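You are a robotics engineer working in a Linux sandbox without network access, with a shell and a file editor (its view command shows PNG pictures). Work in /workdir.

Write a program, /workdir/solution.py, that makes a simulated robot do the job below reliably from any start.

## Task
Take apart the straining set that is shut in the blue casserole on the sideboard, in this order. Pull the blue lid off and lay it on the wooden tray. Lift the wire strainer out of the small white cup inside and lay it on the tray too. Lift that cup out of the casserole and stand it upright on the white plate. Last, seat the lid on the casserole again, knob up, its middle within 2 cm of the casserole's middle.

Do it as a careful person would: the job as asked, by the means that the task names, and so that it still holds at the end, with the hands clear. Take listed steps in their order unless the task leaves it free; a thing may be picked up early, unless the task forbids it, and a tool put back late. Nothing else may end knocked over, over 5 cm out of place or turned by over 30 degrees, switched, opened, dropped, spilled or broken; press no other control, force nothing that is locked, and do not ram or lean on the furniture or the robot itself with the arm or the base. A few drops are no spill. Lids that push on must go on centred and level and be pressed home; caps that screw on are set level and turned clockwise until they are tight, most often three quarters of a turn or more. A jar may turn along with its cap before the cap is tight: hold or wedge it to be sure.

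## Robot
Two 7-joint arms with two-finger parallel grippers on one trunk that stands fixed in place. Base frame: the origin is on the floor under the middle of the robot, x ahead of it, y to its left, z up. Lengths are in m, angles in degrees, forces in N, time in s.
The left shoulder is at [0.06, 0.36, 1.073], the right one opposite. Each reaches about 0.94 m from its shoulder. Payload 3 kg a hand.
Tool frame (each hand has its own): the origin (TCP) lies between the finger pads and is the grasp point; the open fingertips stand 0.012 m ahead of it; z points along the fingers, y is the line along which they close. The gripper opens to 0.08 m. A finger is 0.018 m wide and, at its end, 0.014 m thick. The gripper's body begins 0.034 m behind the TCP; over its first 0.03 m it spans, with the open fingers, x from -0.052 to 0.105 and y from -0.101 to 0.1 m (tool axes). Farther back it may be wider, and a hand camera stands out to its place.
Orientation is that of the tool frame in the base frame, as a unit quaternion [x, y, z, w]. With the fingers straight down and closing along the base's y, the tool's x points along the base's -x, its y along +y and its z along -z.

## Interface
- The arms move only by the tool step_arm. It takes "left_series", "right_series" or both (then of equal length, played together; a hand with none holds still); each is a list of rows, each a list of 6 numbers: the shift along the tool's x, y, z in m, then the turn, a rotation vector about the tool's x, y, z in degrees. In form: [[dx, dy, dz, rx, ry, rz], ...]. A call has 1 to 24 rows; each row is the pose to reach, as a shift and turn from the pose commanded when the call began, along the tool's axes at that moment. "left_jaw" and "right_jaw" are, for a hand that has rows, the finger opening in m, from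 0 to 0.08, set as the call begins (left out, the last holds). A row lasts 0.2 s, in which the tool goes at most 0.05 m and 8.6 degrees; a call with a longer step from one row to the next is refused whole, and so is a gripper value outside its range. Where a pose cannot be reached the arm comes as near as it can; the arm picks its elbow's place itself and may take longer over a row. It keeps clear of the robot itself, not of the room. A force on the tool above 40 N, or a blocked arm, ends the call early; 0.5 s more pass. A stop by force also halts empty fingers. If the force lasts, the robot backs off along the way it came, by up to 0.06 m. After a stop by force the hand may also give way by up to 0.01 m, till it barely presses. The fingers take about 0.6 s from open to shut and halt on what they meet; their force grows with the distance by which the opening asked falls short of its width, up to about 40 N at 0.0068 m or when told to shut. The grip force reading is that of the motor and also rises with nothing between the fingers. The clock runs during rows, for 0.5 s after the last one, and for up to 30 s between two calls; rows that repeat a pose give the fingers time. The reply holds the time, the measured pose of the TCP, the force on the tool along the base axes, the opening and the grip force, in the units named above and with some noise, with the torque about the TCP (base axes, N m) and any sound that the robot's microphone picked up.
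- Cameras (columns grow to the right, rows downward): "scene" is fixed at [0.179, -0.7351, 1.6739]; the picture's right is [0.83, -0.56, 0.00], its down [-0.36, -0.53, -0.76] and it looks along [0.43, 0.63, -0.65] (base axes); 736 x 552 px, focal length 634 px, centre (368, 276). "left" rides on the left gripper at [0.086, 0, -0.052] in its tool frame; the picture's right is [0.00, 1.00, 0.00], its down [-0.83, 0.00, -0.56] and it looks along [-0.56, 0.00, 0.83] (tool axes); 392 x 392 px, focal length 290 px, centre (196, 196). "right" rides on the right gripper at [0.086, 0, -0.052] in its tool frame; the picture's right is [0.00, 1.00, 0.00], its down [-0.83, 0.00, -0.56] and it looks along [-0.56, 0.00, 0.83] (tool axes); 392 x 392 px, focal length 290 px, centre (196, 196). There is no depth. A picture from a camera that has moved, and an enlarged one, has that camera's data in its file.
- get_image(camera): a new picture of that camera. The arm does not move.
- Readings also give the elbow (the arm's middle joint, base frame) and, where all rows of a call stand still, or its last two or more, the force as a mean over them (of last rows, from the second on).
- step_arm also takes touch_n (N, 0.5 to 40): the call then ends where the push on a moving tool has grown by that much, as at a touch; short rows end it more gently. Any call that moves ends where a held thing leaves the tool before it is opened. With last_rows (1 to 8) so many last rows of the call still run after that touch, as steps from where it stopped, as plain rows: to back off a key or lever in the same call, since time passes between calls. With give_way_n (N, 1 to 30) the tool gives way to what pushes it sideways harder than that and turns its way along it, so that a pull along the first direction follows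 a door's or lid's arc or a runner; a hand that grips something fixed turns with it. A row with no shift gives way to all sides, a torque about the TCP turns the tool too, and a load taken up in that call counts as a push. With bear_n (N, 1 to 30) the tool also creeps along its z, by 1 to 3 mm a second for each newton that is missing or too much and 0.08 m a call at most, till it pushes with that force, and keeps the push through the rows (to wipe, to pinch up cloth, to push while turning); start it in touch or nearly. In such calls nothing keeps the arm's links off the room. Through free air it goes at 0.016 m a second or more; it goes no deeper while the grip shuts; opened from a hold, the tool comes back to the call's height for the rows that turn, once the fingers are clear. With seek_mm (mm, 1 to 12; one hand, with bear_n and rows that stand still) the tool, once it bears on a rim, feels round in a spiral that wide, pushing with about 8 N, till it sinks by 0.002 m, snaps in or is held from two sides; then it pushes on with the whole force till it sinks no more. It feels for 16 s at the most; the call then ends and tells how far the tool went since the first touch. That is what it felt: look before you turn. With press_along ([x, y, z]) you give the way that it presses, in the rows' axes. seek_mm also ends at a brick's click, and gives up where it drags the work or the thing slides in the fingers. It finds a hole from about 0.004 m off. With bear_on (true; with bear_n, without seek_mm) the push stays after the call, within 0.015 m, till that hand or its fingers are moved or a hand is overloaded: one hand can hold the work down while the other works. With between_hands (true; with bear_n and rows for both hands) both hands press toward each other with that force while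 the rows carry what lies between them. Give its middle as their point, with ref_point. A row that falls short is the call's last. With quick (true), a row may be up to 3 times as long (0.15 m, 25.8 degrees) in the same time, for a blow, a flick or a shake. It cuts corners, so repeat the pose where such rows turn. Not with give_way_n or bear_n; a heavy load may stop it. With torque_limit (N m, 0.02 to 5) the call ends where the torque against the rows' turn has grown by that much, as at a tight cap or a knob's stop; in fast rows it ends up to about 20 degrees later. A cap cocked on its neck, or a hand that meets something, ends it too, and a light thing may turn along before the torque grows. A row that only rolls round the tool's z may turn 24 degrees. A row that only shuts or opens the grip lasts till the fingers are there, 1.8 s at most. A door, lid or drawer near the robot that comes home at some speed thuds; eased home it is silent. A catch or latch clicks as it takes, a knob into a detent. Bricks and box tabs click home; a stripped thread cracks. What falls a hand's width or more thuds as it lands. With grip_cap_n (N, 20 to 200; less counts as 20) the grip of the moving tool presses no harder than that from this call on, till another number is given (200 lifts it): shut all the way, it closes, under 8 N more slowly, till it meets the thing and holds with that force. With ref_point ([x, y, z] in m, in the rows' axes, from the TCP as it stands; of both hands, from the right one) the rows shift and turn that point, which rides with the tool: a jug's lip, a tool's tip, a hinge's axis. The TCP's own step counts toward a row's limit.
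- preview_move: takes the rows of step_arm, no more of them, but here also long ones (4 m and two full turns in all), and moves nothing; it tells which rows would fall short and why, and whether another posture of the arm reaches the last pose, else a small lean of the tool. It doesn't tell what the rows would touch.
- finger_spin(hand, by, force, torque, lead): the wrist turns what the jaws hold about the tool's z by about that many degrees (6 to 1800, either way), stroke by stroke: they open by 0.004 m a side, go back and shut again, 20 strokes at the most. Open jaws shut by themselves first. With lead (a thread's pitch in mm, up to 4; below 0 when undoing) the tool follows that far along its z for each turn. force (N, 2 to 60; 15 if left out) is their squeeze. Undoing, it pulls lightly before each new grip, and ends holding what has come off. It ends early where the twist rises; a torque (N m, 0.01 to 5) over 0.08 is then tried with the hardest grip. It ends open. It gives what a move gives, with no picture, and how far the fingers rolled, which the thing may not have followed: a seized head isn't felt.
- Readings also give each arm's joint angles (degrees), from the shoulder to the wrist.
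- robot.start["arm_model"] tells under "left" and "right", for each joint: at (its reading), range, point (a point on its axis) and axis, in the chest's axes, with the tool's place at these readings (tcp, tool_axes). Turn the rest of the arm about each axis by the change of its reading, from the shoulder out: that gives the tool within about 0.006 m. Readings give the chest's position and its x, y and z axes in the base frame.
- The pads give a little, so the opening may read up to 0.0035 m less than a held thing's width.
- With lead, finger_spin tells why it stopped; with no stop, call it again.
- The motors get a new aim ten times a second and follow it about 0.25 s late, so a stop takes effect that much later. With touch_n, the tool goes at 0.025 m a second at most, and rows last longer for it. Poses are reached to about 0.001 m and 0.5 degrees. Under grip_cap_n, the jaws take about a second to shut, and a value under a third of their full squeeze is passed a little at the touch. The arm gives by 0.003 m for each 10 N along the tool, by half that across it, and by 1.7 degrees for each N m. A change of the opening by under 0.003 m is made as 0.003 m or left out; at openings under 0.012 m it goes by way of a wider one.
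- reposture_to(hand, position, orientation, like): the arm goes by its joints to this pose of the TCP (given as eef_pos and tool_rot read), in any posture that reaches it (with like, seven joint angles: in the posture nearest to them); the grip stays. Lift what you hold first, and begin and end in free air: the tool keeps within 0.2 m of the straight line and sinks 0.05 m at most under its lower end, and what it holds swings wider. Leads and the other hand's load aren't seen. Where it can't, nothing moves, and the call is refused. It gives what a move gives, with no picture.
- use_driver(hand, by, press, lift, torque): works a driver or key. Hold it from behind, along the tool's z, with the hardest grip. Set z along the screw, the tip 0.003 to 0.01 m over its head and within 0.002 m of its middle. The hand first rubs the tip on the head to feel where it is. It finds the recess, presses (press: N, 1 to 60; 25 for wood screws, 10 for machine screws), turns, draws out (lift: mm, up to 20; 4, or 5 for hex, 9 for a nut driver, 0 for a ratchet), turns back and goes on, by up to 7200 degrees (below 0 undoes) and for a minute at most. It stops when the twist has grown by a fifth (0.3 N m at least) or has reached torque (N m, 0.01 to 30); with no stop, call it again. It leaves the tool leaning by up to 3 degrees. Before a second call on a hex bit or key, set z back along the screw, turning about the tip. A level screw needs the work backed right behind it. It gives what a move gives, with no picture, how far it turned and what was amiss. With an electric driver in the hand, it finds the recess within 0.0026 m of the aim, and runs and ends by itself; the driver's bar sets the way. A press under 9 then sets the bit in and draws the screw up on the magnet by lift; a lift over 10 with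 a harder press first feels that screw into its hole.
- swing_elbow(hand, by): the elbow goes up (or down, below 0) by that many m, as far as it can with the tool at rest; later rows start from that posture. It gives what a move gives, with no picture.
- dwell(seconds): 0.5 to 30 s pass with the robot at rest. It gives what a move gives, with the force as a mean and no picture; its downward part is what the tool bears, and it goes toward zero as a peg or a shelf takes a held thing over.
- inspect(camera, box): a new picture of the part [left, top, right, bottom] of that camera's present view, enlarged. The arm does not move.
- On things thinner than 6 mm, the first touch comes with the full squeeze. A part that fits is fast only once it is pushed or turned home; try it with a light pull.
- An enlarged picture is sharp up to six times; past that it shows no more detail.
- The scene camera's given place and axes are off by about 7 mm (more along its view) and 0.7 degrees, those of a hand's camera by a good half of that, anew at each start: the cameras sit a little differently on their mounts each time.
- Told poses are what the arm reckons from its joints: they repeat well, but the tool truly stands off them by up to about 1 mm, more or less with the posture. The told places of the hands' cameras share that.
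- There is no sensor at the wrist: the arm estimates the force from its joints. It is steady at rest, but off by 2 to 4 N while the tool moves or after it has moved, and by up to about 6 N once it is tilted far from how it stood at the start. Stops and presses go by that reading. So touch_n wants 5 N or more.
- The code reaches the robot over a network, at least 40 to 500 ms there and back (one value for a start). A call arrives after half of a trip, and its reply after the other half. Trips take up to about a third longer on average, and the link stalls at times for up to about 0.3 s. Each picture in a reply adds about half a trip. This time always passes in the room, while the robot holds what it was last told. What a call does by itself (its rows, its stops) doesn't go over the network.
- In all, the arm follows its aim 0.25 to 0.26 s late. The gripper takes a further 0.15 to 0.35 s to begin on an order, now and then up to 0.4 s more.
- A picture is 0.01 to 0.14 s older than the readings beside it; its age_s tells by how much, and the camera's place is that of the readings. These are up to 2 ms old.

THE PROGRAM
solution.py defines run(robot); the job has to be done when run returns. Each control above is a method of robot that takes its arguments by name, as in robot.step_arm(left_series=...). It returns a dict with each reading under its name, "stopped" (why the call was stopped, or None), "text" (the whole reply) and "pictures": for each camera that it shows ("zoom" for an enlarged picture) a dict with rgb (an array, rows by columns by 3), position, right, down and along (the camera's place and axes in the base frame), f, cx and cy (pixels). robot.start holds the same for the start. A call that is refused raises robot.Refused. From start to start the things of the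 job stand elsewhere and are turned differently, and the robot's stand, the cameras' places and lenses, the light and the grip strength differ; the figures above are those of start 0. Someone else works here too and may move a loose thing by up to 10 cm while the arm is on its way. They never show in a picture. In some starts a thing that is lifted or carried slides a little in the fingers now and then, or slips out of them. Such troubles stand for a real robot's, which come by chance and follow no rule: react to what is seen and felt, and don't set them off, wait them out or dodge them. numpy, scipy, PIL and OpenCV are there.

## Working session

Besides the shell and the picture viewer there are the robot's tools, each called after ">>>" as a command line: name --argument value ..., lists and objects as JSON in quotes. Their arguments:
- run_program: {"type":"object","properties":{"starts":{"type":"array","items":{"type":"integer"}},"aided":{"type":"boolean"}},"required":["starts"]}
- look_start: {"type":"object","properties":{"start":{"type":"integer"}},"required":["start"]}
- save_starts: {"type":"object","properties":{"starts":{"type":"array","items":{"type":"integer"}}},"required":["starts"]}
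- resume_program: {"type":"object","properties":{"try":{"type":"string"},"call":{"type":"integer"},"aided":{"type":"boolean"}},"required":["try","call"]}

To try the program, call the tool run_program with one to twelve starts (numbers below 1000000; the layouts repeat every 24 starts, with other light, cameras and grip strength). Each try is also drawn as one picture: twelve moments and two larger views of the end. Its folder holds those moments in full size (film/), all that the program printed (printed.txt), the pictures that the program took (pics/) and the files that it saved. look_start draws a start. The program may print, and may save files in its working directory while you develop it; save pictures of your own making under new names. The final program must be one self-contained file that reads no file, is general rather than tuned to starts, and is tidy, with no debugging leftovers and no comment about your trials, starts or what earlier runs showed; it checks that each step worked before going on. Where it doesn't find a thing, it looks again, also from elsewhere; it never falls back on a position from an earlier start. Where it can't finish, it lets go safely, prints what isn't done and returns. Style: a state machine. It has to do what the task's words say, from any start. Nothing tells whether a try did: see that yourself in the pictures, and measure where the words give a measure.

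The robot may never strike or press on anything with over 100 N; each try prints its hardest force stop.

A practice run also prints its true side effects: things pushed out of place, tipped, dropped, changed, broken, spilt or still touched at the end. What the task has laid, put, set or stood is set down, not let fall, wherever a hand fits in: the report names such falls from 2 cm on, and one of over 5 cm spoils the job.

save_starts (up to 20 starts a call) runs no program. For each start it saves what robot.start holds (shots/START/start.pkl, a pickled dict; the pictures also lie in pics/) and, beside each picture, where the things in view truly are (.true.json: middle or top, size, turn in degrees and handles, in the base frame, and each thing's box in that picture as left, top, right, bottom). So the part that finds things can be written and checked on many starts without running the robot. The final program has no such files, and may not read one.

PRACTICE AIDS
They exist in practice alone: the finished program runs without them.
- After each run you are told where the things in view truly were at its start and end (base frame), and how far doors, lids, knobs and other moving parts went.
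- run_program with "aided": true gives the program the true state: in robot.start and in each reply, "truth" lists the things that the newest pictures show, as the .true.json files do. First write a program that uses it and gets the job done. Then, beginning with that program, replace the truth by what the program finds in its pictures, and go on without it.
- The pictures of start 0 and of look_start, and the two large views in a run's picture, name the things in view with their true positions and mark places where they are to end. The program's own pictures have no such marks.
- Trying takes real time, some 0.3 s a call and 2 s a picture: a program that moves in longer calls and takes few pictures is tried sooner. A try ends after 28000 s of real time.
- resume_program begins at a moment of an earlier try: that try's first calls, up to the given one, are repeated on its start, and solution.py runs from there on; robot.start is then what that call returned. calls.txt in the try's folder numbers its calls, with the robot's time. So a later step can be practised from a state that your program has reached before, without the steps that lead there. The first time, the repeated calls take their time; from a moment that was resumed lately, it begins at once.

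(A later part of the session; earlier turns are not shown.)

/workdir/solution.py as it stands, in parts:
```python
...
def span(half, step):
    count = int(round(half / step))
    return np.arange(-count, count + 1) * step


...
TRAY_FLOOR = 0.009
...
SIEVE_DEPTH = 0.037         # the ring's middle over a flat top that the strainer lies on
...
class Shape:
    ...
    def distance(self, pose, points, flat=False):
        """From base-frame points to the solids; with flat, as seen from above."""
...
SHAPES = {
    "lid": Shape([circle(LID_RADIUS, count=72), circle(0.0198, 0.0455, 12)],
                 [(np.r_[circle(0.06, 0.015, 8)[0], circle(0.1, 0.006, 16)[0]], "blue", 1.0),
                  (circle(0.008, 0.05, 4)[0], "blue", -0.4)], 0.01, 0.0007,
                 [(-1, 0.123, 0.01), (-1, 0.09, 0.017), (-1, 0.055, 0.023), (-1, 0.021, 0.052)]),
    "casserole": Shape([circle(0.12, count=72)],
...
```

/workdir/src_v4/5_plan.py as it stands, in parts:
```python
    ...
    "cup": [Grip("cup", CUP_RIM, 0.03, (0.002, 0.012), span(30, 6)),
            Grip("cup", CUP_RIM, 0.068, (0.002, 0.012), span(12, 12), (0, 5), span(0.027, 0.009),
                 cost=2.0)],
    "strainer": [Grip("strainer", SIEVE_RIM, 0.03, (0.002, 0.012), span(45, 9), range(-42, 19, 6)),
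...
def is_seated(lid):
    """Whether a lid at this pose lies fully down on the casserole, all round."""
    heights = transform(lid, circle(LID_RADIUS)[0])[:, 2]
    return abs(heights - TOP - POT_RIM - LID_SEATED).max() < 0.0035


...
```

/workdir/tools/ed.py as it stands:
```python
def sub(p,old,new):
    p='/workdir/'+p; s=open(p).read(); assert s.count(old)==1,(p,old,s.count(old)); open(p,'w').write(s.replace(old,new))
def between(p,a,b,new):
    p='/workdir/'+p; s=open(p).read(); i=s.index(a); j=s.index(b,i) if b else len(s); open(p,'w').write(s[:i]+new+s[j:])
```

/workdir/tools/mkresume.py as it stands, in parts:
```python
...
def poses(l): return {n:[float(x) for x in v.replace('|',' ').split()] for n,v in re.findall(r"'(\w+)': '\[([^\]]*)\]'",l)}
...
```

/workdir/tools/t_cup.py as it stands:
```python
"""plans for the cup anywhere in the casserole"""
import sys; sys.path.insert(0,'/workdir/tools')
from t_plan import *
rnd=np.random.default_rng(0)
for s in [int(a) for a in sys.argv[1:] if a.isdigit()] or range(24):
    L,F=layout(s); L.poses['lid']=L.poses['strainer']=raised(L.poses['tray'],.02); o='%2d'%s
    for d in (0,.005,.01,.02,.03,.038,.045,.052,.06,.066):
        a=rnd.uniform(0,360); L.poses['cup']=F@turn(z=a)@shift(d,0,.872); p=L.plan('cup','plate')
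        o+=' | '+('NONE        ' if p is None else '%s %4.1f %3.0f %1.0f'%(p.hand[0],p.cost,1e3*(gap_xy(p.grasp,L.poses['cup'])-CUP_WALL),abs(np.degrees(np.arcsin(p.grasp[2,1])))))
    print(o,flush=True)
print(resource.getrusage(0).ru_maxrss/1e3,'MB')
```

>>> run_program --starts '[4,8,13,14,15,16]' --aided true

```text
start 4: the program ran to its end; ended at 512 s after 274 calls; force stops 0; side effects: none; picture: runs/021_start4/film.png
truly, at the start (base frame, m): casserole lid middle [0.66, 0.04, 0.954], turned -90.0 degrees; wooden tray middle [0.669, -0.324, 0.851], turned -174.0 degrees; white plate middle [0.752, 0.395, 0.83], turned 17.0 degrees; casserole middle [0.66, 0.04, 0.876], turned -90.0 degrees
truly, at the end (base frame, m): casserole lid middle [0.658, 0.04, 0.954], turned -92.0 degrees; wooden tray middle [0.669, -0.324, 0.851], turned -174.0 degrees; tea strainer middle [0.53, -0.345, 0.853], turned -122.0 degrees; ramekin middle [0.748, 0.395, 0.847], turned 76.0 degrees; white plate middle [0.752, 0.395, 0.83], turned 17.0 degrees; casserole middle [0.66, 0.04, 0.876], turned -90.0 degrees
Done.
5 troubles

start 8: the program ran to its end; ended at 493 s after 274 calls; force stops 0; side effects: none; picture: runs/021_start8/film.png
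truly, at the start (base frame, m): casserole lid middle [0.61, -0.028, 0.954], turned -90.0 degrees; wooden tray middle [0.608, -0.477, 0.851], turned -17.0 degrees; white plate middle [0.63, 0.396, 0.83], turned -155.0 degrees; casserole middle [0.61, -0.028, 0.876], turned -90.0 degrees
truly, at the end (base frame, m): casserole lid middle [0.611, -0.027, 0.954], turned -89.0 degrees; wooden tray middle [0.608, -0.477, 0.851], turned -17.0 degrees; tea strainer middle [0.765, -0.504, 0.853], turned 111.0 degrees; ramekin middle [0.628, 0.396, 0.847], turned 74.0 degrees; white plate middle [0.63, 0.396, 0.83], turned -155.0 degrees; casserole middle [0.61, -0.028, 0.876], turned -90.0 degrees
Done.
5 troubles

start 13: the program ran to its end; ended at 443 s after 264 calls; force stops 0; side effects: none; picture: runs/021_start13/film.png
truly, at the start (base frame, m): casserole lid middle [0.61, -0.224, 0.954], turned -90.0 degrees; wooden tray middle [0.614, -0.691, 0.851], turned -33.0 degrees; white plate middle [0.529, 0.214, 0.83], turned 95.0 degrees; casserole middle [0.61, -0.224, 0.876], turned -90.0 degrees
truly, at the end (base frame, m): casserole lid middle [0.609, -0.224, 0.954], turned -95.0 degrees; wooden tray middle [0.614, -0.691, 0.851], turned -33.0 degrees; tea strainer middle [0.525, -0.617, 0.853], turned -152.0 degrees; ramekin middle [0.53, 0.212, 0.847], turned -171.0 degrees; white plate middle [0.529, 0.214, 0.83], turned 95.0 degrees; casserole middle [0.61, -0.224, 0.876], turned -90.0 degrees
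truly, parts that move: left sideboard door turns from 0 (shut) to 100 (open) degrees: 0 at the start, 0 to 0 on the way, 0 at the end
Done.
4 troubles

start 14: the program ran to its end; ended at 542 s after 285 calls; force stops 0; side effects: none; picture: runs/021_start14/film.png
truly, at the start (base frame, m): casserole lid middle [0.701, -0.07, 0.954], turned -90.0 degrees; wooden tray middle [0.667, -0.678, 0.851], turned 179.0 degrees; white plate middle [0.686, 0.271, 0.83], turned 68.0 degrees; casserole middle [0.701, -0.07, 0.876], turned -90.0 degrees
truly, at the end (base frame, m): casserole lid middle [0.698, -0.069, 0.954], turned -86.0 degrees; wooden tray middle [0.667, -0.678, 0.851], turned 179.0 degrees; tea strainer middle [0.795, -0.633, 0.853], turned 125.0 degrees; ramekin middle [0.695, 0.27, 0.847], turned 72.0 degrees; white plate middle [0.686, 0.271, 0.83], turned 68.0 degrees; casserole middle [0.701, -0.07, 0.876], turned -90.0 degrees
Done.
4 troubles

start 15: the program ran to its end; ended at 513 s after 271 calls; force stops 0; side effects: none; picture: runs/021_start15/film.png
truly, at the start (base frame, m): casserole lid middle [0.56, -0.078, 0.954], turned -90.0 degrees; wooden tray middle [0.57, -0.589, 0.851], turned 47.0 degrees; white plate middle [0.52, 0.192, 0.83], turned -90.0 degrees; casserole middle [0.56, -0.078, 0.876], turned -90.0 degrees
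truly, at the end (base frame, m): casserole lid middle [0.56, -0.077, 0.954], turned -87.0 degrees; wooden tray middle [0.57, -0.589, 0.851], turned 47.0 degrees; tea strainer middle [0.437, -0.694, 0.853], turned 128.0 degrees; ramekin middle [0.52, 0.182, 0.847], turned 17.0 degrees; white plate middle [0.52, 0.192, 0.83], turned -90.0 degrees; casserole middle [0.56, -0.078, 0.876], turned -90.0 degrees
Done.
5 troubles

start 16: the program ran to its end; ended at 480 s after 271 calls; force stops 0; side effects: none; picture: runs/021_start16/film.png
truly, at the start (base frame, m): casserole lid middle [0.56, -0.117, 0.954], turned -90.0 degrees; wooden tray middle [0.55, -0.64, 0.851], turned -3.0 degrees; white plate middle [0.625, 0.239, 0.83], turned -180.0 degrees; casserole middle [0.56, -0.117, 0.876], turned -90.0 degrees
truly, at the end (base frame, m): casserole lid middle [0.562, -0.118, 0.954], turned -84.0 degrees; wooden tray middle [0.55, -0.64, 0.851], turned -3.0 degrees; ramekin middle [0.621, 0.238, 0.847], turned 65.0 degrees; white plate middle [0.625, 0.239, 0.83], turned -180.0 degrees; casserole middle [0.56, -0.117, 0.876], turned -90.0 degrees
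Done.
5 troubles
```

```bash
cd /workdir && python3 tools/rep.py 021 | cut -c1-200
```

```text
021_start4 t=505 MB 361.636 cpu 80.516154966 | low: tray:22 0.33/0.80 strainer:37 0.25/1.00 plate:59 0.24/2.25 | held: CAR cup -2,0,-4 tilt 4 CAR cup -2,-0,-4 tilt 4 SET cup -2,-0,-4 tilt 3
     t=82 CARRY lid>tray: MOVED tray
     t=135 GRASP strainer>tray: MOVED strainer
     t=135 GRASP strainer>tray: 'strainer has been moved')
     t=280 CARRY cup>plate: MOVED plate
     t=400 CHECK lid>casserole: 'lid does not rest well on casserole')
021_start8 t=486 MB 382.968 cpu 78.833138637 | low: tray:22 0.20/0.80 strainer:37 0.21/0.71 strainer:44 0.52/0.34 plate:59 0.24/2.43 | held: CAR lid -0,1,-3 tilt 0 CAR lid 0,0,-3 tilt 0 SET lid -1,0,-
     t=79 CARRY lid>tray: MOVED tray
     t=130 GRASP strainer>tray: MOVED strainer
     t=130 GRASP strainer>tray: 'strainer has been moved')
     t=267 CARRY cup>plate: MOVED plate
     t=385 CHECK lid>casserole: 'lid does not rest well on casserole')
021_start13 t=437 MB 364.116 cpu 78.360521163 | low: tray:22 0.27/0.78 strainer:37 0.12/0.74 plate:59 0.17/2.42 | held:
     t=74 CARRY lid>tray: MOVED tray
     t=125 GRASP strainer>tray: 'strainer is no longer where it was')
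     t=250 CARRY cup>plate: MOVED plate
     t=350 CHECK lid>casserole: 'lid does not rest well on casserole')
021_start14 t=535 MB 386.768 cpu 80.321189029 | low: tray:22 0.30/0.67 strainer:37 0.15/0.69 strainer:43 0.60/0.78 plate:59 0.17/2.17 | held: CAR cup -2,1,-4 tilt 4 CAR cup -1,2,-4 tilt 4
     t=82 CARRY lid>tray: MOVED tray
     t=144 GRASP strainer>tray: 'strainer is no longer where it was')
     t=298 CARRY cup>plate: MOVED plate
     t=425 CHECK lid>casserole: 'lid does not rest well on casserole')
021_start15 t=506 MB 356.828 cpu 82.332558505 | low: tray:22 0.29/0.78 strainer:37 0.08/0.87 strainer:44 0.67/0.40 plate:59 0.12/1.87 plate:65 0.56/0.75 | held: CAR cup -1,1,-4 tilt 4 CAR cup -1,2,-4 
     t=81 CARRY lid>tray: MOVED tray
     t=136 GRASP strainer>tray: MOVED strainer
     t=136 GRASP strainer>tray: 'strainer has been moved')
     t=282 CARRY cup>plate: MOVED plate
     t=400 CHECK lid>casserole: 'lid does not rest well on casserole')
021_start16 t=474 MB 402.54 cpu 79.653058734 | low: tray:22 0.17/0.42 strainer:37 0.12/0.99 strainer:43 0.68/0.96 strainer:44 0.40/0.29 plate:59 0.19/2.33 | held: CAR lid -0,-1,-3 tilt 0 CAR lid 1,0,-
     t=75 CARRY lid>tray: MOVED tray
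     t=129 GRASP strainer>tray: MOVED strainer
     t=129 GRASP strainer>tray: 'strainer has been moved')
     t=265 CARRY cup>plate: MOVED plate
     t=376 CHECK lid>casserole: 'lid does not rest well on casserole')
```

View /workdir/runs/021_start16/film.png

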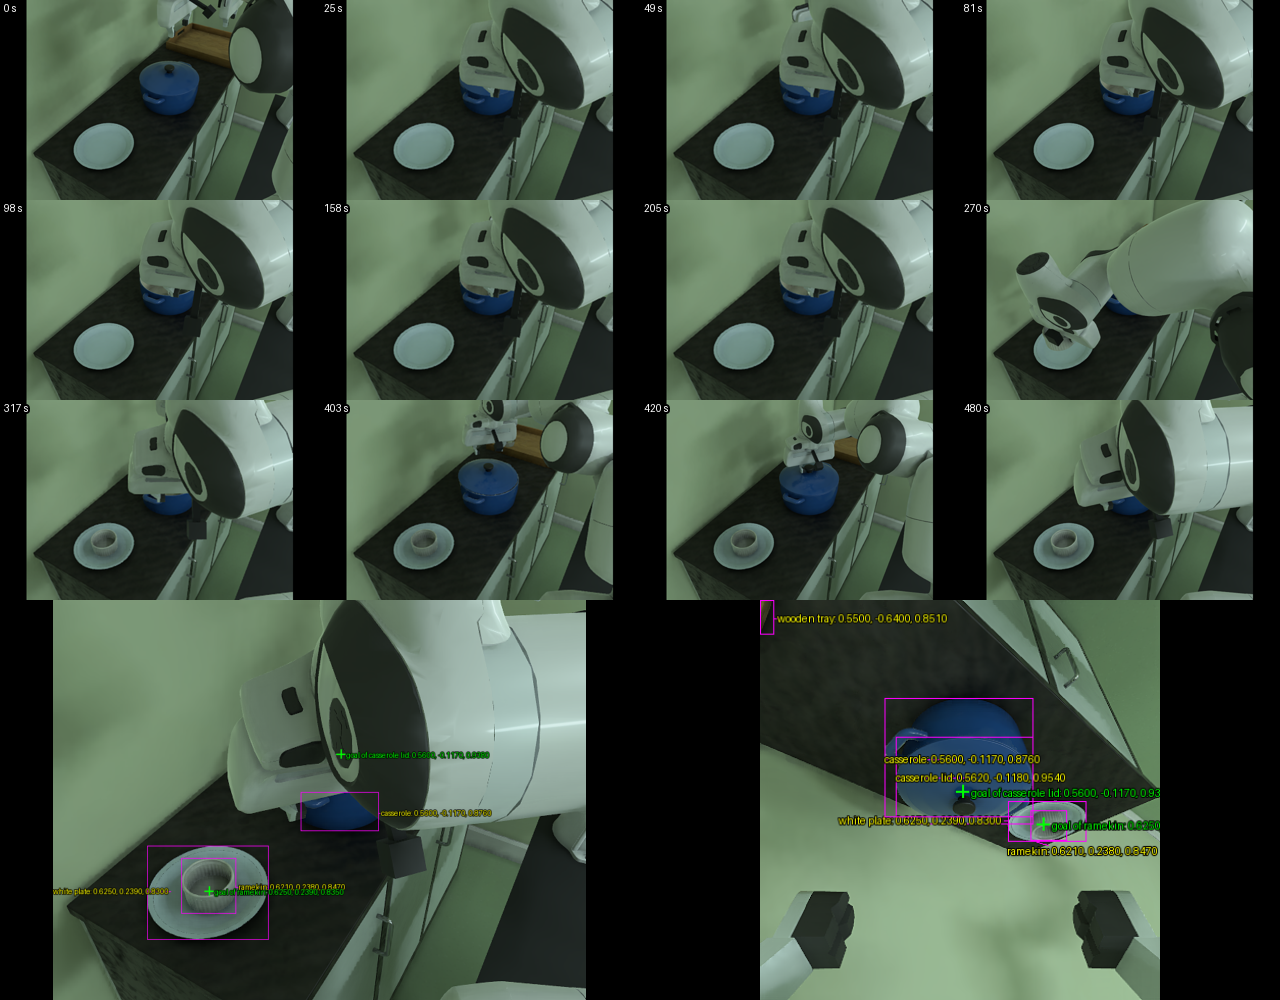

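```bash
cd /workdir && python3 - <<'EOF'
import re,glob,numpy as np
S,N=[],[]
for f in sorted(glob.glob('/workdir/runs/0[12]*/log.txt')):
    for l in open(f):
        m=re.match(r"  LOCATE lid views \[([^\]]*)\] r 0.12 \(\) \{\} -> ok \[(\S+) (\S+) (\S+) \| (\S+) (\S+) (\S+)\] .* true \[\S+ \S+ (\S+)\] .* tilt (\d+) err (\S+) (\S+)",l)
        if not m or abs(float(m[10]))+abs(float(m[11]))>30: continue
        z,tilt,tz,tt=float(m[4]),np.hypot(float(m[6]),float(m[7])),float(m[8]),int(m[9])
        dev=1e3*(abs(z-.9335)+.1224*np.sin(np.radians(tilt)))
        if tz>.945 and tz<.97 and tt<8: (S if tt==0 and tz<=.954 else N).append((round(dev,1),f.split('/')[-2],tz,tt))
print('seated',len(S),np.quantile([s[0] for s in S],[.5,.9,1]),sorted(S)[-4:]); print('not seated',sorted(N)[:9])
EOF
grep "strainer views" runs/021_start16/log.txt | tail -1 | cut -c1-220
```

```text
seated 63 [0.9 1.3 2.5] [(np.float64(1.8), '019_start10', 0.954, 0), (np.float64(2.0), '011_start12', 0.954, 0), (np.float64(2.0), '014_start17', 0.954, 0), (np.float64(2.5), '015_start17', 0.954, 0)]
not seated [(np.float64(7.5), '020_start2', 0.961, 0), (np.float64(7.6), '021_start4', 0.959, 2), (np.float64(7.7), '021_start15', 0.958, 2), (np.float64(7.8), '020_start2', 0.961, 0), (np.float64(7.9), '021_start15', 0.958, 2), (np.float64(8.3), '021_start8', 0.958, 2), (np.float64(8.6), '021_start8', 0.958, 2), (np.float64(9.3), '021_start13', 0.959, 2), (np.float64(9.4), '021_start14', 0.958, 3)]
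  LOCATE strainer views [104, 105, 106] r 0.12 () {} -> ok [0.6808 -0.5740 0.8640 | -62.2 12.5 2.7] score 0.59 sup 0.87 seen 3.00 true [0.703, -0.615, 0.853] [0.827, 0.878] tilt 3 err -22.2 41.0 5.8s
```

```bash
cd /workdir && python3 - <<'EOF'
import sys; sys.path.insert(0,'tools')
from ed import sub, between
sub('src/5_plan.py','.max() < 0.0035','.max() < 0.0045')
sub('src/5_plan.py','''span(12, 12), (0, 5), span(0.027, 0.009),
                 cost=2.0)''','''span(12, 12), (0, 5, 10),
                 span(0.027, 0.009), cost=2.0)''')
EOF
python3 tools/build.py >/dev/null; python3 tools/t_cup.py 0 2 7 18; awk 'length>100{print FILENAME":"FNR": "length}' src/*.py; python3 -m pyflakes solution.py 2>&1 | head; python3 - <<'EOF'
import re,ast
s=open('/workdir/solution.py').read(); t=ast.parse(s)
names=set()
for n in ast.walk(t):
    if isinstance(n,(ast.FunctionDef,ast.ClassDef)): names.add(n.name)
    if isinstance(n,ast.Name) and isinstance(n.ctx,ast.Store): names.add(n.id)
    if isinstance(n,ast.Attribute) and isinstance(n.ctx,ast.Store): names.add(n.attr)
    if isinstance(n,ast.alias): names.add((n.asname or n.name).split('.')[-1])
print([n for n in names if len(re.findall(r'\b%s\b'%re.escape(n),s))<2])
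EOF
```

```text
 0 | NONE         | l  7.7 -27 10 | l  6.8 -27 5 | l  6.7 -18 5 | l  5.0  -9 5 | l  4.7   0 5 | l  2.1  -0 0 | l  2.8  -0 0 | l  6.2  18 0 | l  8.0  18 0
 2 | NONE         | r  7.8 -27 10 | r  7.0 -27 5 | r  6.7 -18 5 | r  5.1  -9 5 | r  5.2  -9 0 | r  2.1   0 0 | r  2.9  -0 0 | r  6.2  18 0 | r  8.7  18 0
 7 | NONE         | r  7.7 -27 10 | r  6.9 -27 5 | r  6.7 -18 5 | r  6.1 -18 0 | r  5.5  -9 0 | r  2.1   0 0 | r  2.8   0 0 | r  6.1  18 0 | r  7.9  18 0
18 | NONE         | l  7.8 -27 10 | l  6.9 -27 5 | l  6.3 -27 0 | l  5.0  -9 5 | l  4.7   0 5 | l  2.1  -0 0 | r  2.8   0 0 | l  6.0  18 0 | l  7.9  18 0
323.888 MB
src/5_plan.py:185: 101
python3.13: No module named pyflakes
['next_step', 'set_down', 'carry', 'survey', '__post_init__', 'recover', 'aim', 'final_check', 'calibrate', 'finish']
```

```bash
cd /workdir && sed -n 170,200p src/5_plan.py && wc -l src/*.py && cat tools/build.py
```

```text
    def base_of(self, name):
        """What a thing rests well on, or None if it is askew or anywhere else."""
        pose = self.poses[name]
        in_tray = transform(inverse(self.poses["tray"]) @ pose, SHAPES[name].points)
        height, lean = pose[2, 3] - TOP, lean_of(pose)
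        if name == "lid":
            if is_seated(pose):
                return "casserole"
            flat = abs(height - TRAY_FLOOR - LID_SKIRT) < 0.005 and lean < 3
            return "tray" if flat and margin_in_tray(in_tray) > -0.004 else None
        if gap_xy(pose, self.poses["casserole"]) < 0.11:
            return "casserole"
        if name == "strainer":
            outline = transform(pose, SHAPES[name].points)
            flat = (height < TRAY_FLOOR + SIEVE_DEPTH + 0.008
                    and SHAPES["lid"].distance(self.poses["lid"], outline, flat=True).min() > -0.002)
            return "tray" if flat and margin_in_tray(in_tray) > -0.004 else None
        upright = abs(height - PLATE_FLOOR - CUP_HEIGHT) < 0.005 and lean < 10
        return "plate" if upright and gap_xy(pose, self.poses["plate"]) < 0.03 else None

    def room(self, points):
        """How far points lie within the outline round the robot and the things.

        The walls are not looked for, but they cannot be inside of that outline.
        """
        corners = [shoulder_of(hand) + circle(0.3, count=12)[0] for hand in SIDE]
        corners += [transform(self.poses[name], SHAPES[name].points[::4])
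                    for name in ("casserole", "plate")]
        corners += [transform(self.poses["tray"], box((-0.23, 0.23), (-0.155, 0.155), [0]))]
        sides = ConvexHull(np.concatenate(corners)[:, :2]).equations
        return -(points[..., :2] @ sides[:, :2].T + sides[:, 2]).max(-1)
  127 src/1_geometry.py
  166 src/2_things.py
  289 src/3_sight.py
  105 src/4_hand.py
  316 src/5_plan.py
  135 src/6_body.py
  328 src/7_job.py
 1466 total
import sys,glob
s=''.join(open(f).read() for f in sorted(glob.glob('/workdir/src/*.py')))
if 'dev' in sys.argv: s+=open('/workdir/tools/dev_tail.py').read()
for a in sys.argv[2:]: s+=open(a).read()
open('/workdir/solution.py','w').write(s)
compile(s,'solution.py','exec'); print(len(s.split('\n')),'lines')
```

```bash
cd /workdir && python3 - <<'E'
import sys
sys.path.insert(0,'tools')
from ed import sub
sub('src/5_plan.py','''            flat = (height < TRAY_FLOOR + SIEVE_DEPTH + 0.008
                    and SHAPES["lid"].distance(self.poses["lid"], outline, flat=True).min() > -0.002)
''','''            off_lid = SHAPES["lid"].distance(self.poses["lid"], outline, flat=True).min() > -0.002
            flat = height < TRAY_FLOOR + SIEVE_DEPTH + 0.008 and off_lid
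''')
E
python3 tools/build.py && awk 'length>100{print FILENAME": "FNR}' solution.py; sed -n 1,600p solution.py
```

```text
1467 lines
"""Take the straining set out of the blue casserole and shut the casserole again.

A state machine (class Job) does the four transfers in turn: the lid to the tray, the
strainer to the tray, the cup to the plate, the lid back on the casserole. Things are
found by fitting their outlines to the pictures; grips and set-down places are chosen
for reach and for the hand's clearance; every transfer is checked by grip, touch and
sight, and done again if it did not work.

Lengths are in m, angles in degrees, forces in N. A pose is a 4 x 4 matrix in the base
frame, and most functions take whole stacks of poses.
"""
from contextlib import suppress
from dataclasses import dataclass, field
from enum import Enum, auto
from itertools import product

import cv2
import numpy as np
from scipy.optimize import least_squares
from scipy.spatial import ConvexHull
from scipy.spatial.transform import Rotation


# ------------------------------------------------------------------------ geometry

def shift(x=0.0, y=0.0, z=0.0):
    """Pure translations; the arguments broadcast."""
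    offset = np.stack(np.broadcast_arrays(x, y, z), -1)
    poses = np.tile(np.eye(4), offset.shape[:-1] + (1, 1))
    poses[..., :3, 3] = offset
    return poses


def turn(x=0.0, y=0.0, z=0.0):
    """Pure rotations by a rotation vector; the arguments broadcast."""
    vector = np.stack(np.broadcast_arrays(x, y, z), -1).astype(float)
    poses = np.tile(np.eye(4), vector.shape[:-1] + (1, 1))
    matrices = Rotation.from_rotvec(vector.reshape(-1, 3), degrees=True).as_matrix()
    poses[..., :3, :3] = matrices.reshape(vector.shape + (3,))
    return poses


def make_pose(position, rotation):
    pose = shift(*position)
    pose[:3, :3] = rotation.as_matrix()
    return pose


def nudge(poses, steps):
    """Poses shifted along the base axes and turned about their own, by rows of six."""
    steps = np.moveaxis(steps, -1, 0)
    return shift(*steps[:3]) @ poses @ turn(*steps[3:])


def raised(poses, height):
    return shift(z=height) @ poses


def inverse(poses):
    return np.linalg.inv(poses)


def place_of(poses):
    return poses[..., :3, 3]


def transform(poses, points):
    return points @ np.swapaxes(poses[..., :3, :3], -1, -2) + poses[..., None, :3, 3]


def rotation_vector(pose):
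    return Rotation.from_matrix(pose[:3, :3]).as_rotvec(degrees=True)


def lean_of(poses):
    """Angle between a pose's z axis and the vertical."""
    return np.degrees(np.arccos(np.clip(poses[..., 2, 2], -1, 1)))


def gap_xy(a, b):
    return np.linalg.norm(place_of(a)[..., :2] - place_of(b)[..., :2], axis=-1)


def dot(a, b):
    return (a * b).sum(-1)


def unit(vectors):
    return vectors / np.maximum(np.linalg.norm(vectors, axis=-1, keepdims=True), 1e-9)


def wrap(angle, middle=0.0):
    return (angle - middle + 180) % 360 - 180 + middle


def ramp(value, zero, one):
    return np.clip((value - zero) / (one - zero), 0, 1)


def grid(*axes):
    """All combinations of the given values, as one flat array for each axis."""
    return [values.ravel() for values in np.meshgrid(*axes, indexing="ij")]


def span(half, step):
    count = int(round(half / step))
    return np.arange(-count, count + 1) * step


def circle(radius, z=0.0, count=48):
    """Points and tangents of a circle about the z axis."""
    angle = np.linspace(0, 2 * np.pi, count, endpoint=False)
    cos, sin = np.cos(angle), np.sin(angle)
    return np.c_[radius * cos, radius * sin, np.full(count, z)], np.c_[-sin, cos, 0 * cos]


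def line(start, end, count):
    """Points and tangents along a straight edge."""
    start, end = np.array(start, float), np.array(end, float)
    share = (np.arange(count)[:, None] + 0.5) / count
    return start + share * (end - start), np.tile(unit(end - start), (count, 1))


def box(xs, ys, zs):
    return np.array(list(product(xs, ys, zs)), float)


# -------------------------------------------------------------------------- things

TOP = 0.82                  # height of the sideboard's top
POT_RIM = 0.111             # heights over the sideboard's top
POT_FLOOR = 0.006
TRAY_FLOOR = 0.009
PLATE_RIM = 0.020
PLATE_FLOOR = 0.004
TRAY_INSIDE = np.array([0.219, 0.144])      # half length and half width within the walls
LID_RADIUS = 0.1224
LID_SKIRT = 0.0095          # the lid's rim over its lowest edge
LID_SEATED = 0.0025         # the lid's rim over the casserole's when it is shut
KNOB_GRIP = 0.040           # where the knob is gripped, over the lid's rim
CUP_HEIGHT = 0.046
CUP_WALL = 0.0425           # radius of the middle of the cup's wall
CUP_GRIP = 0.016            # how far under its rim the wall is gripped
SIEVE_RING = 0.0335
SIEVE_WALL = 0.0325         # radius of the middle of the bowl's wall, just under the ring
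SIEVE_FLARE = 9.0           # how much that wall leans outward
SIEVE_GRIPS = (0.058, 0.08, 0.1)        # places on the handle, from the middle of the ring
SIEVE_LENGTH = 0.14         # from the middle of the ring to the end of the handle
SIEVE_DEPTH = 0.037         # the ring's middle over a flat top that the strainer lies on
SIEVE_PITCH = 13.0          # slope of the handle when it lies there


@dataclass
class Shape:
    """A thing's outline, colours and solid parts, in its own frame."""
    curves: list            # (points, tangents[, direction from which they are seen])
    patches: list           # (points, colour, weight)
    coarse: float           # widest and narrowest blur of its edges in the search
    fine: float
    rings: list             # solids: (inner radius, outer radius, top)
    blocks: list = field(default_factory=list)      # (x, y, half x, half y, top)
    border: str = None      # if given, only edges at the border of that colour count
    flat: bool = False      # seen edge-on or from afar, it would fit any straight edge

    def __post_init__(self):
        self.round = not self.blocks
        self.points = np.concatenate([curve[0] for curve in self.curves])
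        self.tangents = np.concatenate([curve[1] for curve in self.curves])
        self.facing = np.concatenate([np.tile(curve[2] if len(curve) > 2 else (0, 0, 0),
                                              (len(curve[0]), 1)) for curve in self.curves])

    def misfit(self, pose, other):
        """How far the outline at one pose lies from that at the other, at the most."""
        if self.round:
            other = other @ turn(z=rotation_vector(inverse(other) @ pose)[2])
        apart = transform(pose, self.points) - transform(other, self.points)
        return np.linalg.norm(apart, axis=1).max()

    def distance(self, pose, points, flat=False):
        """From base-frame points to the solids; with flat, as seen from above."""
        x, y, z = np.moveaxis(transform(inverse(pose), points), -1, 0)
        radius = np.hypot(x, y)
        parts = [(np.maximum(inner - radius, radius - outer), top)
                 for inner, outer, top in self.rings]
        parts += [(np.maximum(abs(x - bx) - half_x, abs(y - by) - half_y), top)
                  for bx, by, half_x, half_y, top in self.blocks]
        nearest = np.inf
        for beside, top in parts:
            above = -1.0 if flat else z - top
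            outside = np.hypot(np.maximum(beside, 0), np.maximum(above, 0))
            nearest = np.minimum(nearest, outside + np.minimum(np.maximum(beside, above), 0))
        return nearest


def tray_shape():
    """Origin under the middle of the floor, x along the long side."""
    length, width, side, end = 0.23, 0.155, 0.044, 0.062
    curves, blocks = [], []
    for s in (-1, 1):
        curves += [
            (*line((-length, s * width, 0), (length, s * width, 0), 20), (0, s, 0)),
            (*line((-length, s * width, side), (length, s * width, side), 20), (0, -s, 0)),
            (*line((s * length, -width, 0), (s * length, width, 0), 16), (s, 0, 0)),
            (*line((s * length, -0.07, end), (s * length, 0.07, end), 8), (-s, 0, 0))]
        curves += [(*line((s * length, t * 0.075, end), (s * length, t * width, side), 4),
                    (-s, 0, 0)) for t in (-1, 1)]
        blocks += [(0, s * 0.1495, length, 0.0055, side), (s * 0.2245, 0, 0.0055, width, end)]
    inside = np.r_[box(span(0.2, 0.1), (-0.149, 0.149), (0.006, side - 0.006)),
                   box((-0.224, 0.224), (-0.13, 0.13), (0.006, side - 0.004)),
                   box((-0.224, 0.224), (-0.06, 0, 0.06), (0.006, end - 0.006))]
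    around = np.r_[box(span(0.2, 0.1), (-0.2, 0.2), [0.02]),
                   box((-0.28, 0.28), (-0.11, 0, 0.11), [0.02])]
    return Shape(curves, [(inside, "wood", 1.5), (around, "wood", -1.5)], 0.012, 0.001, [],
                 blocks + [(0, 0, length, width, TRAY_FLOOR)], "wood")


def strainer_shape():
    """Origin in the middle of the ring, x along the handle, z out of the bowl."""
    curves = [circle(SIEVE_RING, count=36), line((-0.0465, -0.005, 0), (-0.0465, 0.005, 0), 1),
              line((SIEVE_LENGTH, -0.004, 0), (SIEVE_LENGTH, 0.004, 0), 1)]
    for s in (-1, 1):
        curves += [line((0.037, s * 0.0097, 0), (0.053, s * 0.006, 0), 3),
                   line((0.053, s * 0.006, 0), (0.133, s * 0.008, 0), 11),
                   line((-0.044, s * 0.0075, 0), (-0.037, s * 0.0075, 0), 1)]
    return Shape(curves, [], 0.004, 0.0016, [(-1, 0.036, 0.002)],
                 [(0.046, 0, 0.095, 0.01, 0.002)], flat=True)


# Round things have their origin in the middle of the rim.
SHAPES = {
    "lid": Shape([circle(LID_RADIUS, count=72), circle(0.0198, 0.0455, 12)],
                 [(np.r_[circle(0.06, 0.015, 8)[0], circle(0.1, 0.006, 16)[0]], "blue", 1.0),
                  (circle(0.008, 0.05, 4)[0], "blue", -0.4)], 0.01, 0.0007,
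                 [(-1, 0.123, 0.01), (-1, 0.09, 0.017), (-1, 0.055, 0.023), (-1, 0.021, 0.052)]),
    "casserole": Shape([circle(0.12, count=72)],
                       [(circle(0.09, 0, 16)[0], "blue", -0.5),
                        (circle(0.1, 0, 16)[0], "dark", -0.5)], 0.01, 0.0008,
                       [(0.114, 0.155, 0), (-1, 0.12, POT_FLOOR - POT_RIM)]),
    "plate": Shape([circle(0.105, count=60)],
                   [(np.r_[circle(0.06, -0.01, 6)[0], circle(0.09, 0, 12)[0]], "white", 1.0),
                    (circle(0.125, 0, 16)[0], "dark", 0.7)], 0.01, 0.0007,
                   [(0.075, 0.105, 0.001), (-1, 0.1, PLATE_FLOOR - PLATE_RIM)]),
    "cup": Shape([circle(CUP_WALL)], [], 0.004, 0.002,
                 [(0.04, 0.045, 0.002), (-1, 0.045, -0.038)]),
    "tray": tray_shape(),
    "strainer": strainer_shape(),
}

# How each thing may lie: (height over the sideboard's top, slope, roll).
STANCES = {
    "lid": [(POT_RIM + LID_SEATED, 0, 0), (TRAY_FLOOR + LID_SKIRT, 0, 0),
            (0.04, 10, 0), (0.075, 20, 0), (POT_RIM, 12, 0)],
    "casserole": [(POT_RIM, 0, 0)],
    "plate": [(PLATE_RIM, 0, 0)],
    "cup": [(POT_FLOOR + CUP_HEIGHT, 0, 0), (0.058, 12, 0)],
    "tray": [(0, 0, 0)],
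    "strainer": [(0.07, 12, 0), (0.055, 0, 0), (TRAY_FLOOR + 0.002, 0, 0)]
    + [(height, slope, roll) for height, slope in ((0.085, 21), (0.046, SIEVE_PITCH))
       for roll in (0, -70, 70)],
}
ANY_WAY = (turn(z=np.arange(0, 360, 5))[:, None, None] @ turn(y=np.arange(-70, 35, 7))[:, None]
           @ turn(x=span(60, 20))).reshape(-1, 4, 4)
# How far the things that are carried reach below their outline.
BELOW = {"lid": 0.004, "cup": CUP_HEIGHT, "strainer": 0.025}
# The leeway of a search, as the six numbers of nudge().
FREEDOM = {
    "lid": np.array([0.012, 0.012, 0.008, 4, 4, 0]),
    "casserole": np.array([0.012, 0.012, 0, 0, 0, 0]),
    "plate": np.array([0.012, 0.012, 0, 0, 0, 0]),
    "cup": np.array([0.004, 0.004, 0.003, 2, 2, 0]),
    "tray": np.array([0.02, 0.02, 0, 0, 0, 7]),
    "strainer": np.array([0.005, 0.005, 0.005, 5, 5, 4]),
}
SLIDING = np.array([1, 1, 0, 0, 0, 1])      # the part of that leeway that keeps it level
SETTLING = np.array([0.002, 0.002, 0.001, 0.5, 0.5, 0.5])   # leeway of a thing that has stayed


def bulk_of(name):
    """Points round a thing that is carried."""
    return np.r_[SHAPES[name].points, SHAPES[name].points - (0, 0, BELOW[name])]


def stances(name, place):
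    """The poses that a thing may have at that place."""
    poses = []
    for height, slope, roll in STANCES[name]:
        step = {"tray": 15, "strainer": 8}.get(name, 45 if slope else 360)
        headings = np.arange(0, 180 if name == "tray" else 360, step)
        poses.append(shift(*place[:2], TOP + height) @ turn(z=headings) @ turn(y=slope)
                     @ turn(x=roll))
    return np.concatenate(poses)


# --------------------------------------------------------------------------- sight

MOUNT_LEEWAY = np.array([0.003, 0.003, 0.006, 0.3, 0.3, 0.3])   # of a hand's camera
# The least likeness and support at which a thing counts as found.
CONVINCING = {"lid": (0.8, 0.6), "casserole": (0.2, 0.7), "plate": (1.2, 0.6),
              "cup": (0.25, 0.5), "tray": (0.7, 0.5), "strainer": (0.33, 0.62)}
LEAST_SEEN = 0.25           # of a thing's outline, summed over the views
OUT_OF_VIEW = np.float32(-1e4)


class View:
    """One picture, with its camera and the image measures that outlines are fitted to."""

    def __init__(self, camera, picture, mounts):
        self.camera = camera
        self.mounts = mounts        # by camera: how it truly sits against what is told
        axes = np.array([picture["right"], picture["down"], picture["along"]]).T
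        self.told = make_pose(picture["position"], Rotation.from_matrix(axes))
        self.focal = picture["f"]
        self.centre = np.array([picture["cx"], picture["cy"]], np.float32) - 0.5
        self.rgb = picture["rgb"]
        self.free = np.ones(self.rgb.shape[:2], np.float32)
        self.cache = {}

        tone = cv2.GaussianBlur(np.sqrt(self.rgb / np.float32(255)), (0, 0), 0.8)
        dx = cv2.Sobel(tone, cv2.CV_32F, 1, 0) / 8
        dy = cv2.Sobel(tone, cv2.CV_32F, 0, 1) / 8
        self.energy = (dx * dx + dy * dy).sum(-1)
        self.grain = 6 * float(np.quantile(self.energy, 0.4)) + 2e-5
        # Edge directions as doubled angles, so that both flanks of a wire agree.
        self.direction = np.dstack([(dy * dy - dx * dx).sum(-1), -2 * (dx * dy).sum(-1)])

    @property
    def pose(self):
        return self.told @ self.mounts[self.camera]

    def pixels(self, points):
        """Picture places of points in the camera's frame; far off for those behind it."""
        depth = points[..., 2:]
        places = self.centre + self.focal * points[..., :2] / np.maximum(depth, 0.01)
        return np.where(depth > 0.01, places, OUT_OF_VIEW)

    def hide(self, points, radius):
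        """Leave out of all fits what lies behind a convex body about these points."""
        local = transform(inverse(self.pose), points)
        local = local[local[:, 2] > 0.02]
        if len(local):
            spread = (local[:, None] + circle(radius, count=12)[0]).reshape(-1, 3)
            outline = cv2.convexHull(self.pixels(spread).clip(-3e4, 3e4).astype(np.int32))
            cv2.fillConvexPoly(self.free, outline, 0.0)

    def colour(self, name):
        """How blue, wood, white or dark each pixel is, from 0 to 1, and whether it is free."""
        if name not in self.cache:
            smooth = cv2.GaussianBlur(self.rgb.astype(np.float32), (0, 0), 2)
            red, green, blue = np.moveaxis(np.log(smooth + 4), -1, 0)
            if name == "blue":
                share = ramp(blue - red, 0.45, 0.65) * ramp(blue - green, 0.02, 0.14)
            elif name == "wood":
                share = ramp(red - blue, 0.28, 0.45) * ramp(red - green, -0.14, -0.04)
            elif name == "white":
                share = ramp(green, 4.2, 4.6) * ramp(abs(blue - green + 0.05), 0.24, 0.14)
            else:
                share = ramp(green, 4.3, 3.9)
            self.cache[name] = np.dstack([share, self.free]).astype(np.float32)
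        return self.cache[name]

    def edges(self, blur, distance, border, even):
        """The edge field, blurred by so many metres at that distance, and what is free.

        With a border, only edges round that colour count; with even, faint and strong alike.
        """
        level = max(round(2 * np.log2(blur * self.focal / max(distance, 0.05))), -1)
        if (level, border, even) not in self.cache:
            sigma = 2 ** (level / 2)
            power = self.energy + self.grain
            scale = max(1.0, sigma / 2) / power if even else 1 / np.sqrt(power * self.grain)
            if border:
                step = cv2.morphologyEx(self.colour(border)[..., 0], cv2.MORPH_GRADIENT,
                                        np.ones((9, 9), np.uint8))
                scale = scale * ramp(step, 0.1, 0.5)
            flow = cv2.GaussianBlur(self.direction * (scale * self.free)[..., None], (0, 0), sigma)
            self.cache[level, border, even] = np.dstack([flow, self.free]).astype(np.float32)
        return self.cache[level, border, even]


def sample(image, places):
    places = places.astype(np.float32)
    return cv2.remap(image, places[..., 0], places[..., 1], cv2.INTER_LINEAR)


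def outline_in(view, shape, poses, every=1):
    """Picture places and directions of a shape's outline, and which of it faces the camera."""
    local = (inverse(view.pose) @ poses).astype(np.float32)
    turned = np.swapaxes(local[..., :3, :3], -1, -2)
    points = transform(local, shape.points[::every].astype(np.float32))
    tangents = shape.tangents[::every].astype(np.float32) @ turned
    facing = (shape.facing[::every].astype(np.float32) @ turned * points).sum(-1) <= 0
    along = unit(tangents[..., :2] * points[..., 2:] - points[..., :2] * tangents[..., 2:])
    places = view.pixels(points)
    if shape.flat:
        distance = np.linalg.norm(place_of(local), axis=-1)
        squash = abs(dot(turned[..., 2, :], place_of(local))) / distance
        places[squash < np.maximum(0.35, 330 * distance / view.focal)] = OUT_OF_VIEW
    return places, along, facing


def agreement(flow, along):
    """How well the sampled edge field runs along the given directions."""
    x, y = along[..., 0], along[..., 1]
    return flow[..., 0] * (x * x - y * y) + flow[..., 1] * 2 * x * y


def distance_from(view, poses):
    return float(np.median(np.linalg.norm(place_of(poses) - place_of(view.pose), axis=-1)))


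def likeness(shape, poses, views, blur, every=1):
    """For each pose, how much the pictures look as if the shape stood there."""
    if len(poses) > 8000:
        return np.concatenate([likeness(shape, part, views, blur, every)
                               for part in np.array_split(poses, len(poses) // 4000)])
    found, seen = 0.0, 0.15 * len(shape.points[::every])
    for view in views:
        places, along, facing = outline_in(view, shape, poses, every)
        flow = sample(view.edges(blur, distance_from(view, poses), shape.border, True), places)
        found = found + (np.minimum(agreement(flow, along), 0.9) * facing).sum(-1)
        seen = seen + (np.maximum(flow[..., 2], 0.25) * facing).sum(-1)
    score = found / seen
    for points, colour, weight in shape.patches:
        found, seen = 0.0, 0.15 * len(points)
        for view in views:
            local = (inverse(view.pose) @ poses).astype(np.float32)
            share = sample(view.colour(colour), view.pixels(transform(local, points)))
            found = found + (share[..., 0] * share[..., 1]).sum(-1)
            seen = seen + share[..., 1].sum(-1)
        score = score + weight * found / seen
    return score


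def nearest_edges(view, shape, pose, reach):
    """For each outline point, the best edge across it within so many pixels (more close up)."""
    places, along, facing = outline_in(view, shape, pose)
    across = np.c_[-along[:, 1], along[:, 0]]
    distance = distance_from(view, pose)
    offsets = span(reach * max(1.0, 0.25 / max(distance, 0.08)) + 0.5, 0.5)
    flow = sample(view.edges(shape.fine, distance, shape.border, False),
                  places[:, None] + offsets[:, None] * across[:, None])
    strength = agreement(flow, along[:, None])
    best = strength[:, 1:-1].argmax(1) + 1
    before, peak, after = (strength[np.arange(len(best)), best + k] for k in (-1, 0, 1))
    offset = offsets[best] + 0.25 * (before - after) / np.minimum(before - 2 * peak + after, -1e-6)
    seen = facing & (flow[..., 2].min(1) > 0.99)
    good = seen & (peak > 0.35) & (peak >= np.maximum(before, after))
    return places + offset[:, None] * across, across, good, seen


def solve(sightings, mounts=None):
    """Least-squares fit of outlines to matched edges; returns the poses.

    A sighting is (shape, pose, freedom, matches), and a match is (view, its nearest_edges).
    If the cameras' mounts are given, these are fitted too.
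    """
    cameras = list(mounts or ())
    leeway = np.array([sighting[2] for sighting in sightings]
                      + [MOUNT_LEEWAY * (2 if name == "scene" else 1) for name in cameras])
    loose = leeway > 0

    def poses_for(values):
        steps = np.zeros(leeway.shape)
        steps[loose] = values * leeway[loose]
        for camera, step in zip(cameras, steps[len(sightings):]):
            mounts[camera] = nudge(np.eye(4), step)
        return [nudge(sighting[1], step) for sighting, step in zip(sightings, steps)]

    def misfit(values):
        errors = [np.zeros(0)]
        for pose, (shape, _, _, matches) in zip(poses_for(values), sightings):
            for view, (target, across, good, _) in matches:
                places = view.pixels(transform(inverse(view.pose) @ pose, shape.points))
                errors.append(dot(places - target, across)[good])
        errors = np.concatenate(errors)
        return np.r_[values, 0.7 * np.sign(errors) * np.sqrt(np.log1p((errors / 0.7) ** 2))]

    return poses_for(least_squares(misfit, np.zeros(loose.sum()), max_nfev=40, ftol=1e-4).x)


def fit(shape, pose, freedom, views):
    """Draw a pose that is nearly right onto the edges."""
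    for reach in (4, 2.5, 2):
        matches = [(view, nearest_edges(view, shape, pose, reach)) for view in views]
        pose = solve([(shape, pose, freedom, matches)])[0]
    return pose


def support(shape, pose, views):
    """The share of the visible outline that lies on edges, and how much of it is visible."""
    matches = [nearest_edges(view, shape, pose, 2) for view in views]
    good = sum(match[2].sum() for match in matches)
    seen = sum(match[3].sum() for match in matches)
    return good / max(seen, 1), seen / len(shape.points)


def evidence(share, seen):
    """Support as one number, in which little that is seen counts for little."""
    return share * seen / (seen + 0.3)


def search(shape, seeds, freedom, views, keep):
    """The poses near the seeds that match the pictures best, and their likenesses."""
    random = np.random.default_rng(0)
    scores = likeness(shape, seeds, views, shape.coarse, every=2)
    best = []
    while len(best) < keep and scores.max() > -np.inf:
        best.append(seeds[scores.argmax()])
        apart = np.linalg.norm(place_of(seeds) - place_of(best[-1]), axis=-1)
        scores[apart < 3 * shape.coarse] = -np.inf
    best = np.array(best)
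    for scale in np.geomspace(1, 0.12, 9):
        steps = random.normal(size=(len(best), 120, 6)) * freedom * scale
        steps[:, 0] = 0
        tries = nudge(best[:, None], steps)
        blur = max(shape.coarse * scale, shape.fine, 0.002)
        scores = likeness(shape, tries.reshape(-1, 4, 4), views, blur).reshape(len(best), -1)
        best = tries[np.arange(len(best)), scores.argmax(1)]
    return best, scores.max(1)


def locate(name, views, guesses, radius, sliding=False, rough=False, slack=0.0):
    """The thing's pose within that radius of one of the guesses, or None if it isn't seen.

    With sliding it keeps the guess's height and slope, but for the slack; with rough, the
    cameras need not agree.
    """
    shape, freedom = SHAPES[name], FREEDOM[name] * (SLIDING if sliding else 1) + slack
    x, y = grid(*[span(radius, 1.5 * freedom[0])] * 2)
    near = np.hypot(x, y) <= radius + freedom[0]
    seeds = (shift(x[near], y[near])[:, None] @ guesses).reshape(-1, 4, 4)
    poses, scores = search(shape, seeds, freedom, views, 8 if sliding else 40)
    if name == "strainer" and not sliding:
        # Its ring is found even where it lies askew: try the handle all round that.
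        seeds = shift(*place_of(poses[np.argsort(-scores)[:3]]).T)[:, None] @ ANY_WAY
        more = search(shape, seeds.reshape(-1, 4, 4), freedom, views, 3)
        poses, scores = np.r_[poses, more[0]], np.r_[scores, more[1]]
    least_score, least_share = CONVINCING[name]
    best, most = None, 0.0
    for pose, score in sorted(zip(poses, scores), key=lambda pair: -pair[1])[:10]:
        if score >= least_score and score + 1 > most:
            pose = fit(shape, pose, freedom, views)
            share, seen = support(shape, pose, views)
            share = 1.0 if rough else share
            merit = score + evidence(share, seen)
            if seen >= LEAST_SEEN and share >= least_share and merit > most:
                best, most = pose, merit
    for view in views:
        view.cache.clear()
    upside_down = best is not None and lean_of(best) > 90
    return best @ turn(x=180) if upside_down else best      # a flat outline looks the same so


def adjust_cameras(guesses, views, mounts):
    """Fit the cameras' mounts and the poses of the named things to many views at once.

    Returns the poses by name, or None if the pictures do not agree.
    """
    sightings = []
    for name, guess in guesses.items():
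        shape, matches = SHAPES[name], []
        for view in views:
            seeming = locate(name, [view], guess[None], 0.06, sliding=True,
                             slack=np.array([0, 0, 0.008, 0.7, 0.7, 0]))
            share, seen = (0, 0) if seeming is None else support(shape, seeming, [view])
            if share > 0.7 and (seen > 0.6 or not shape.round):
                matches.append((view, nearest_edges(view, shape, seeming, 2)))
        if not matches:
            return None
        sightings.append((shape, guess, 2 * FREEDOM[name] * SLIDING, matches))
    for _ in range(2):
        sightings = [(shape, pose, freedom, [(view, nearest_edges(view, shape, pose, 2.5))
                                             for view, _ in matches])
                     for pose, (shape, _, freedom, matches)
                     in zip(solve(sightings, mounts), sightings)]
    for (shape, pose, _, matches), camera in product(sightings, mounts):
        share, seen = support(shape, pose, [view for view, _ in matches if view.camera == camera])
        if seen > 0.8 and share < 0.55:
            return None
    return {name: sighting[1] for name, sighting in zip(guesses, sightings)}


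# ------------------------------------------------------------------- hand and arm

SIDE = {"left": 1, "right": -1}
OTHER = {"left": "right", "right": "left"}
DOWN = turn(y=180)                                  # a tool with its fingers straight down
CAMERA = shift(0.086, 0, -0.052) @ turn(y=-34)      # on the tool; z is the line of sight
UPPER_ARM, FOREARM, FOREARM_BEND = 0.3266, 0.3928, 12.1
WRIST_BACK, WRIST_ASIDE = 0.207, 0.088
STRETCH = UPPER_ARM + FOREARM - 0.003               # from the shoulder to the wrist, at the most

PALM = np.r_[box((-0.02, 0.02), np.linspace(-0.101, 0.101, 17), [-0.034]),
             box((-0.028, 0.028), (-0.102, 0.102), (-0.06, -0.085, -0.11)),
             box((-0.052, -0.035), (-0.013, 0.013), [-0.045]),
             box([-0.052], (-0.013, 0.013), (-0.064, -0.082))]
LENS = np.array([(x, y, z) for y in (-0.013, 0.013) for x, z in
                 ((0.077, -0.061), (0.096, -0.047), (0.103, -0.057), (0.111, -0.067))])
CUFF = np.r_[circle(0.05, -0.11, 8)[0], circle(0.06, -0.17, 8)[0], circle(0.06, -0.29, 8)[0]]
HAND = np.r_[PALM, LENS, CUFF]
```

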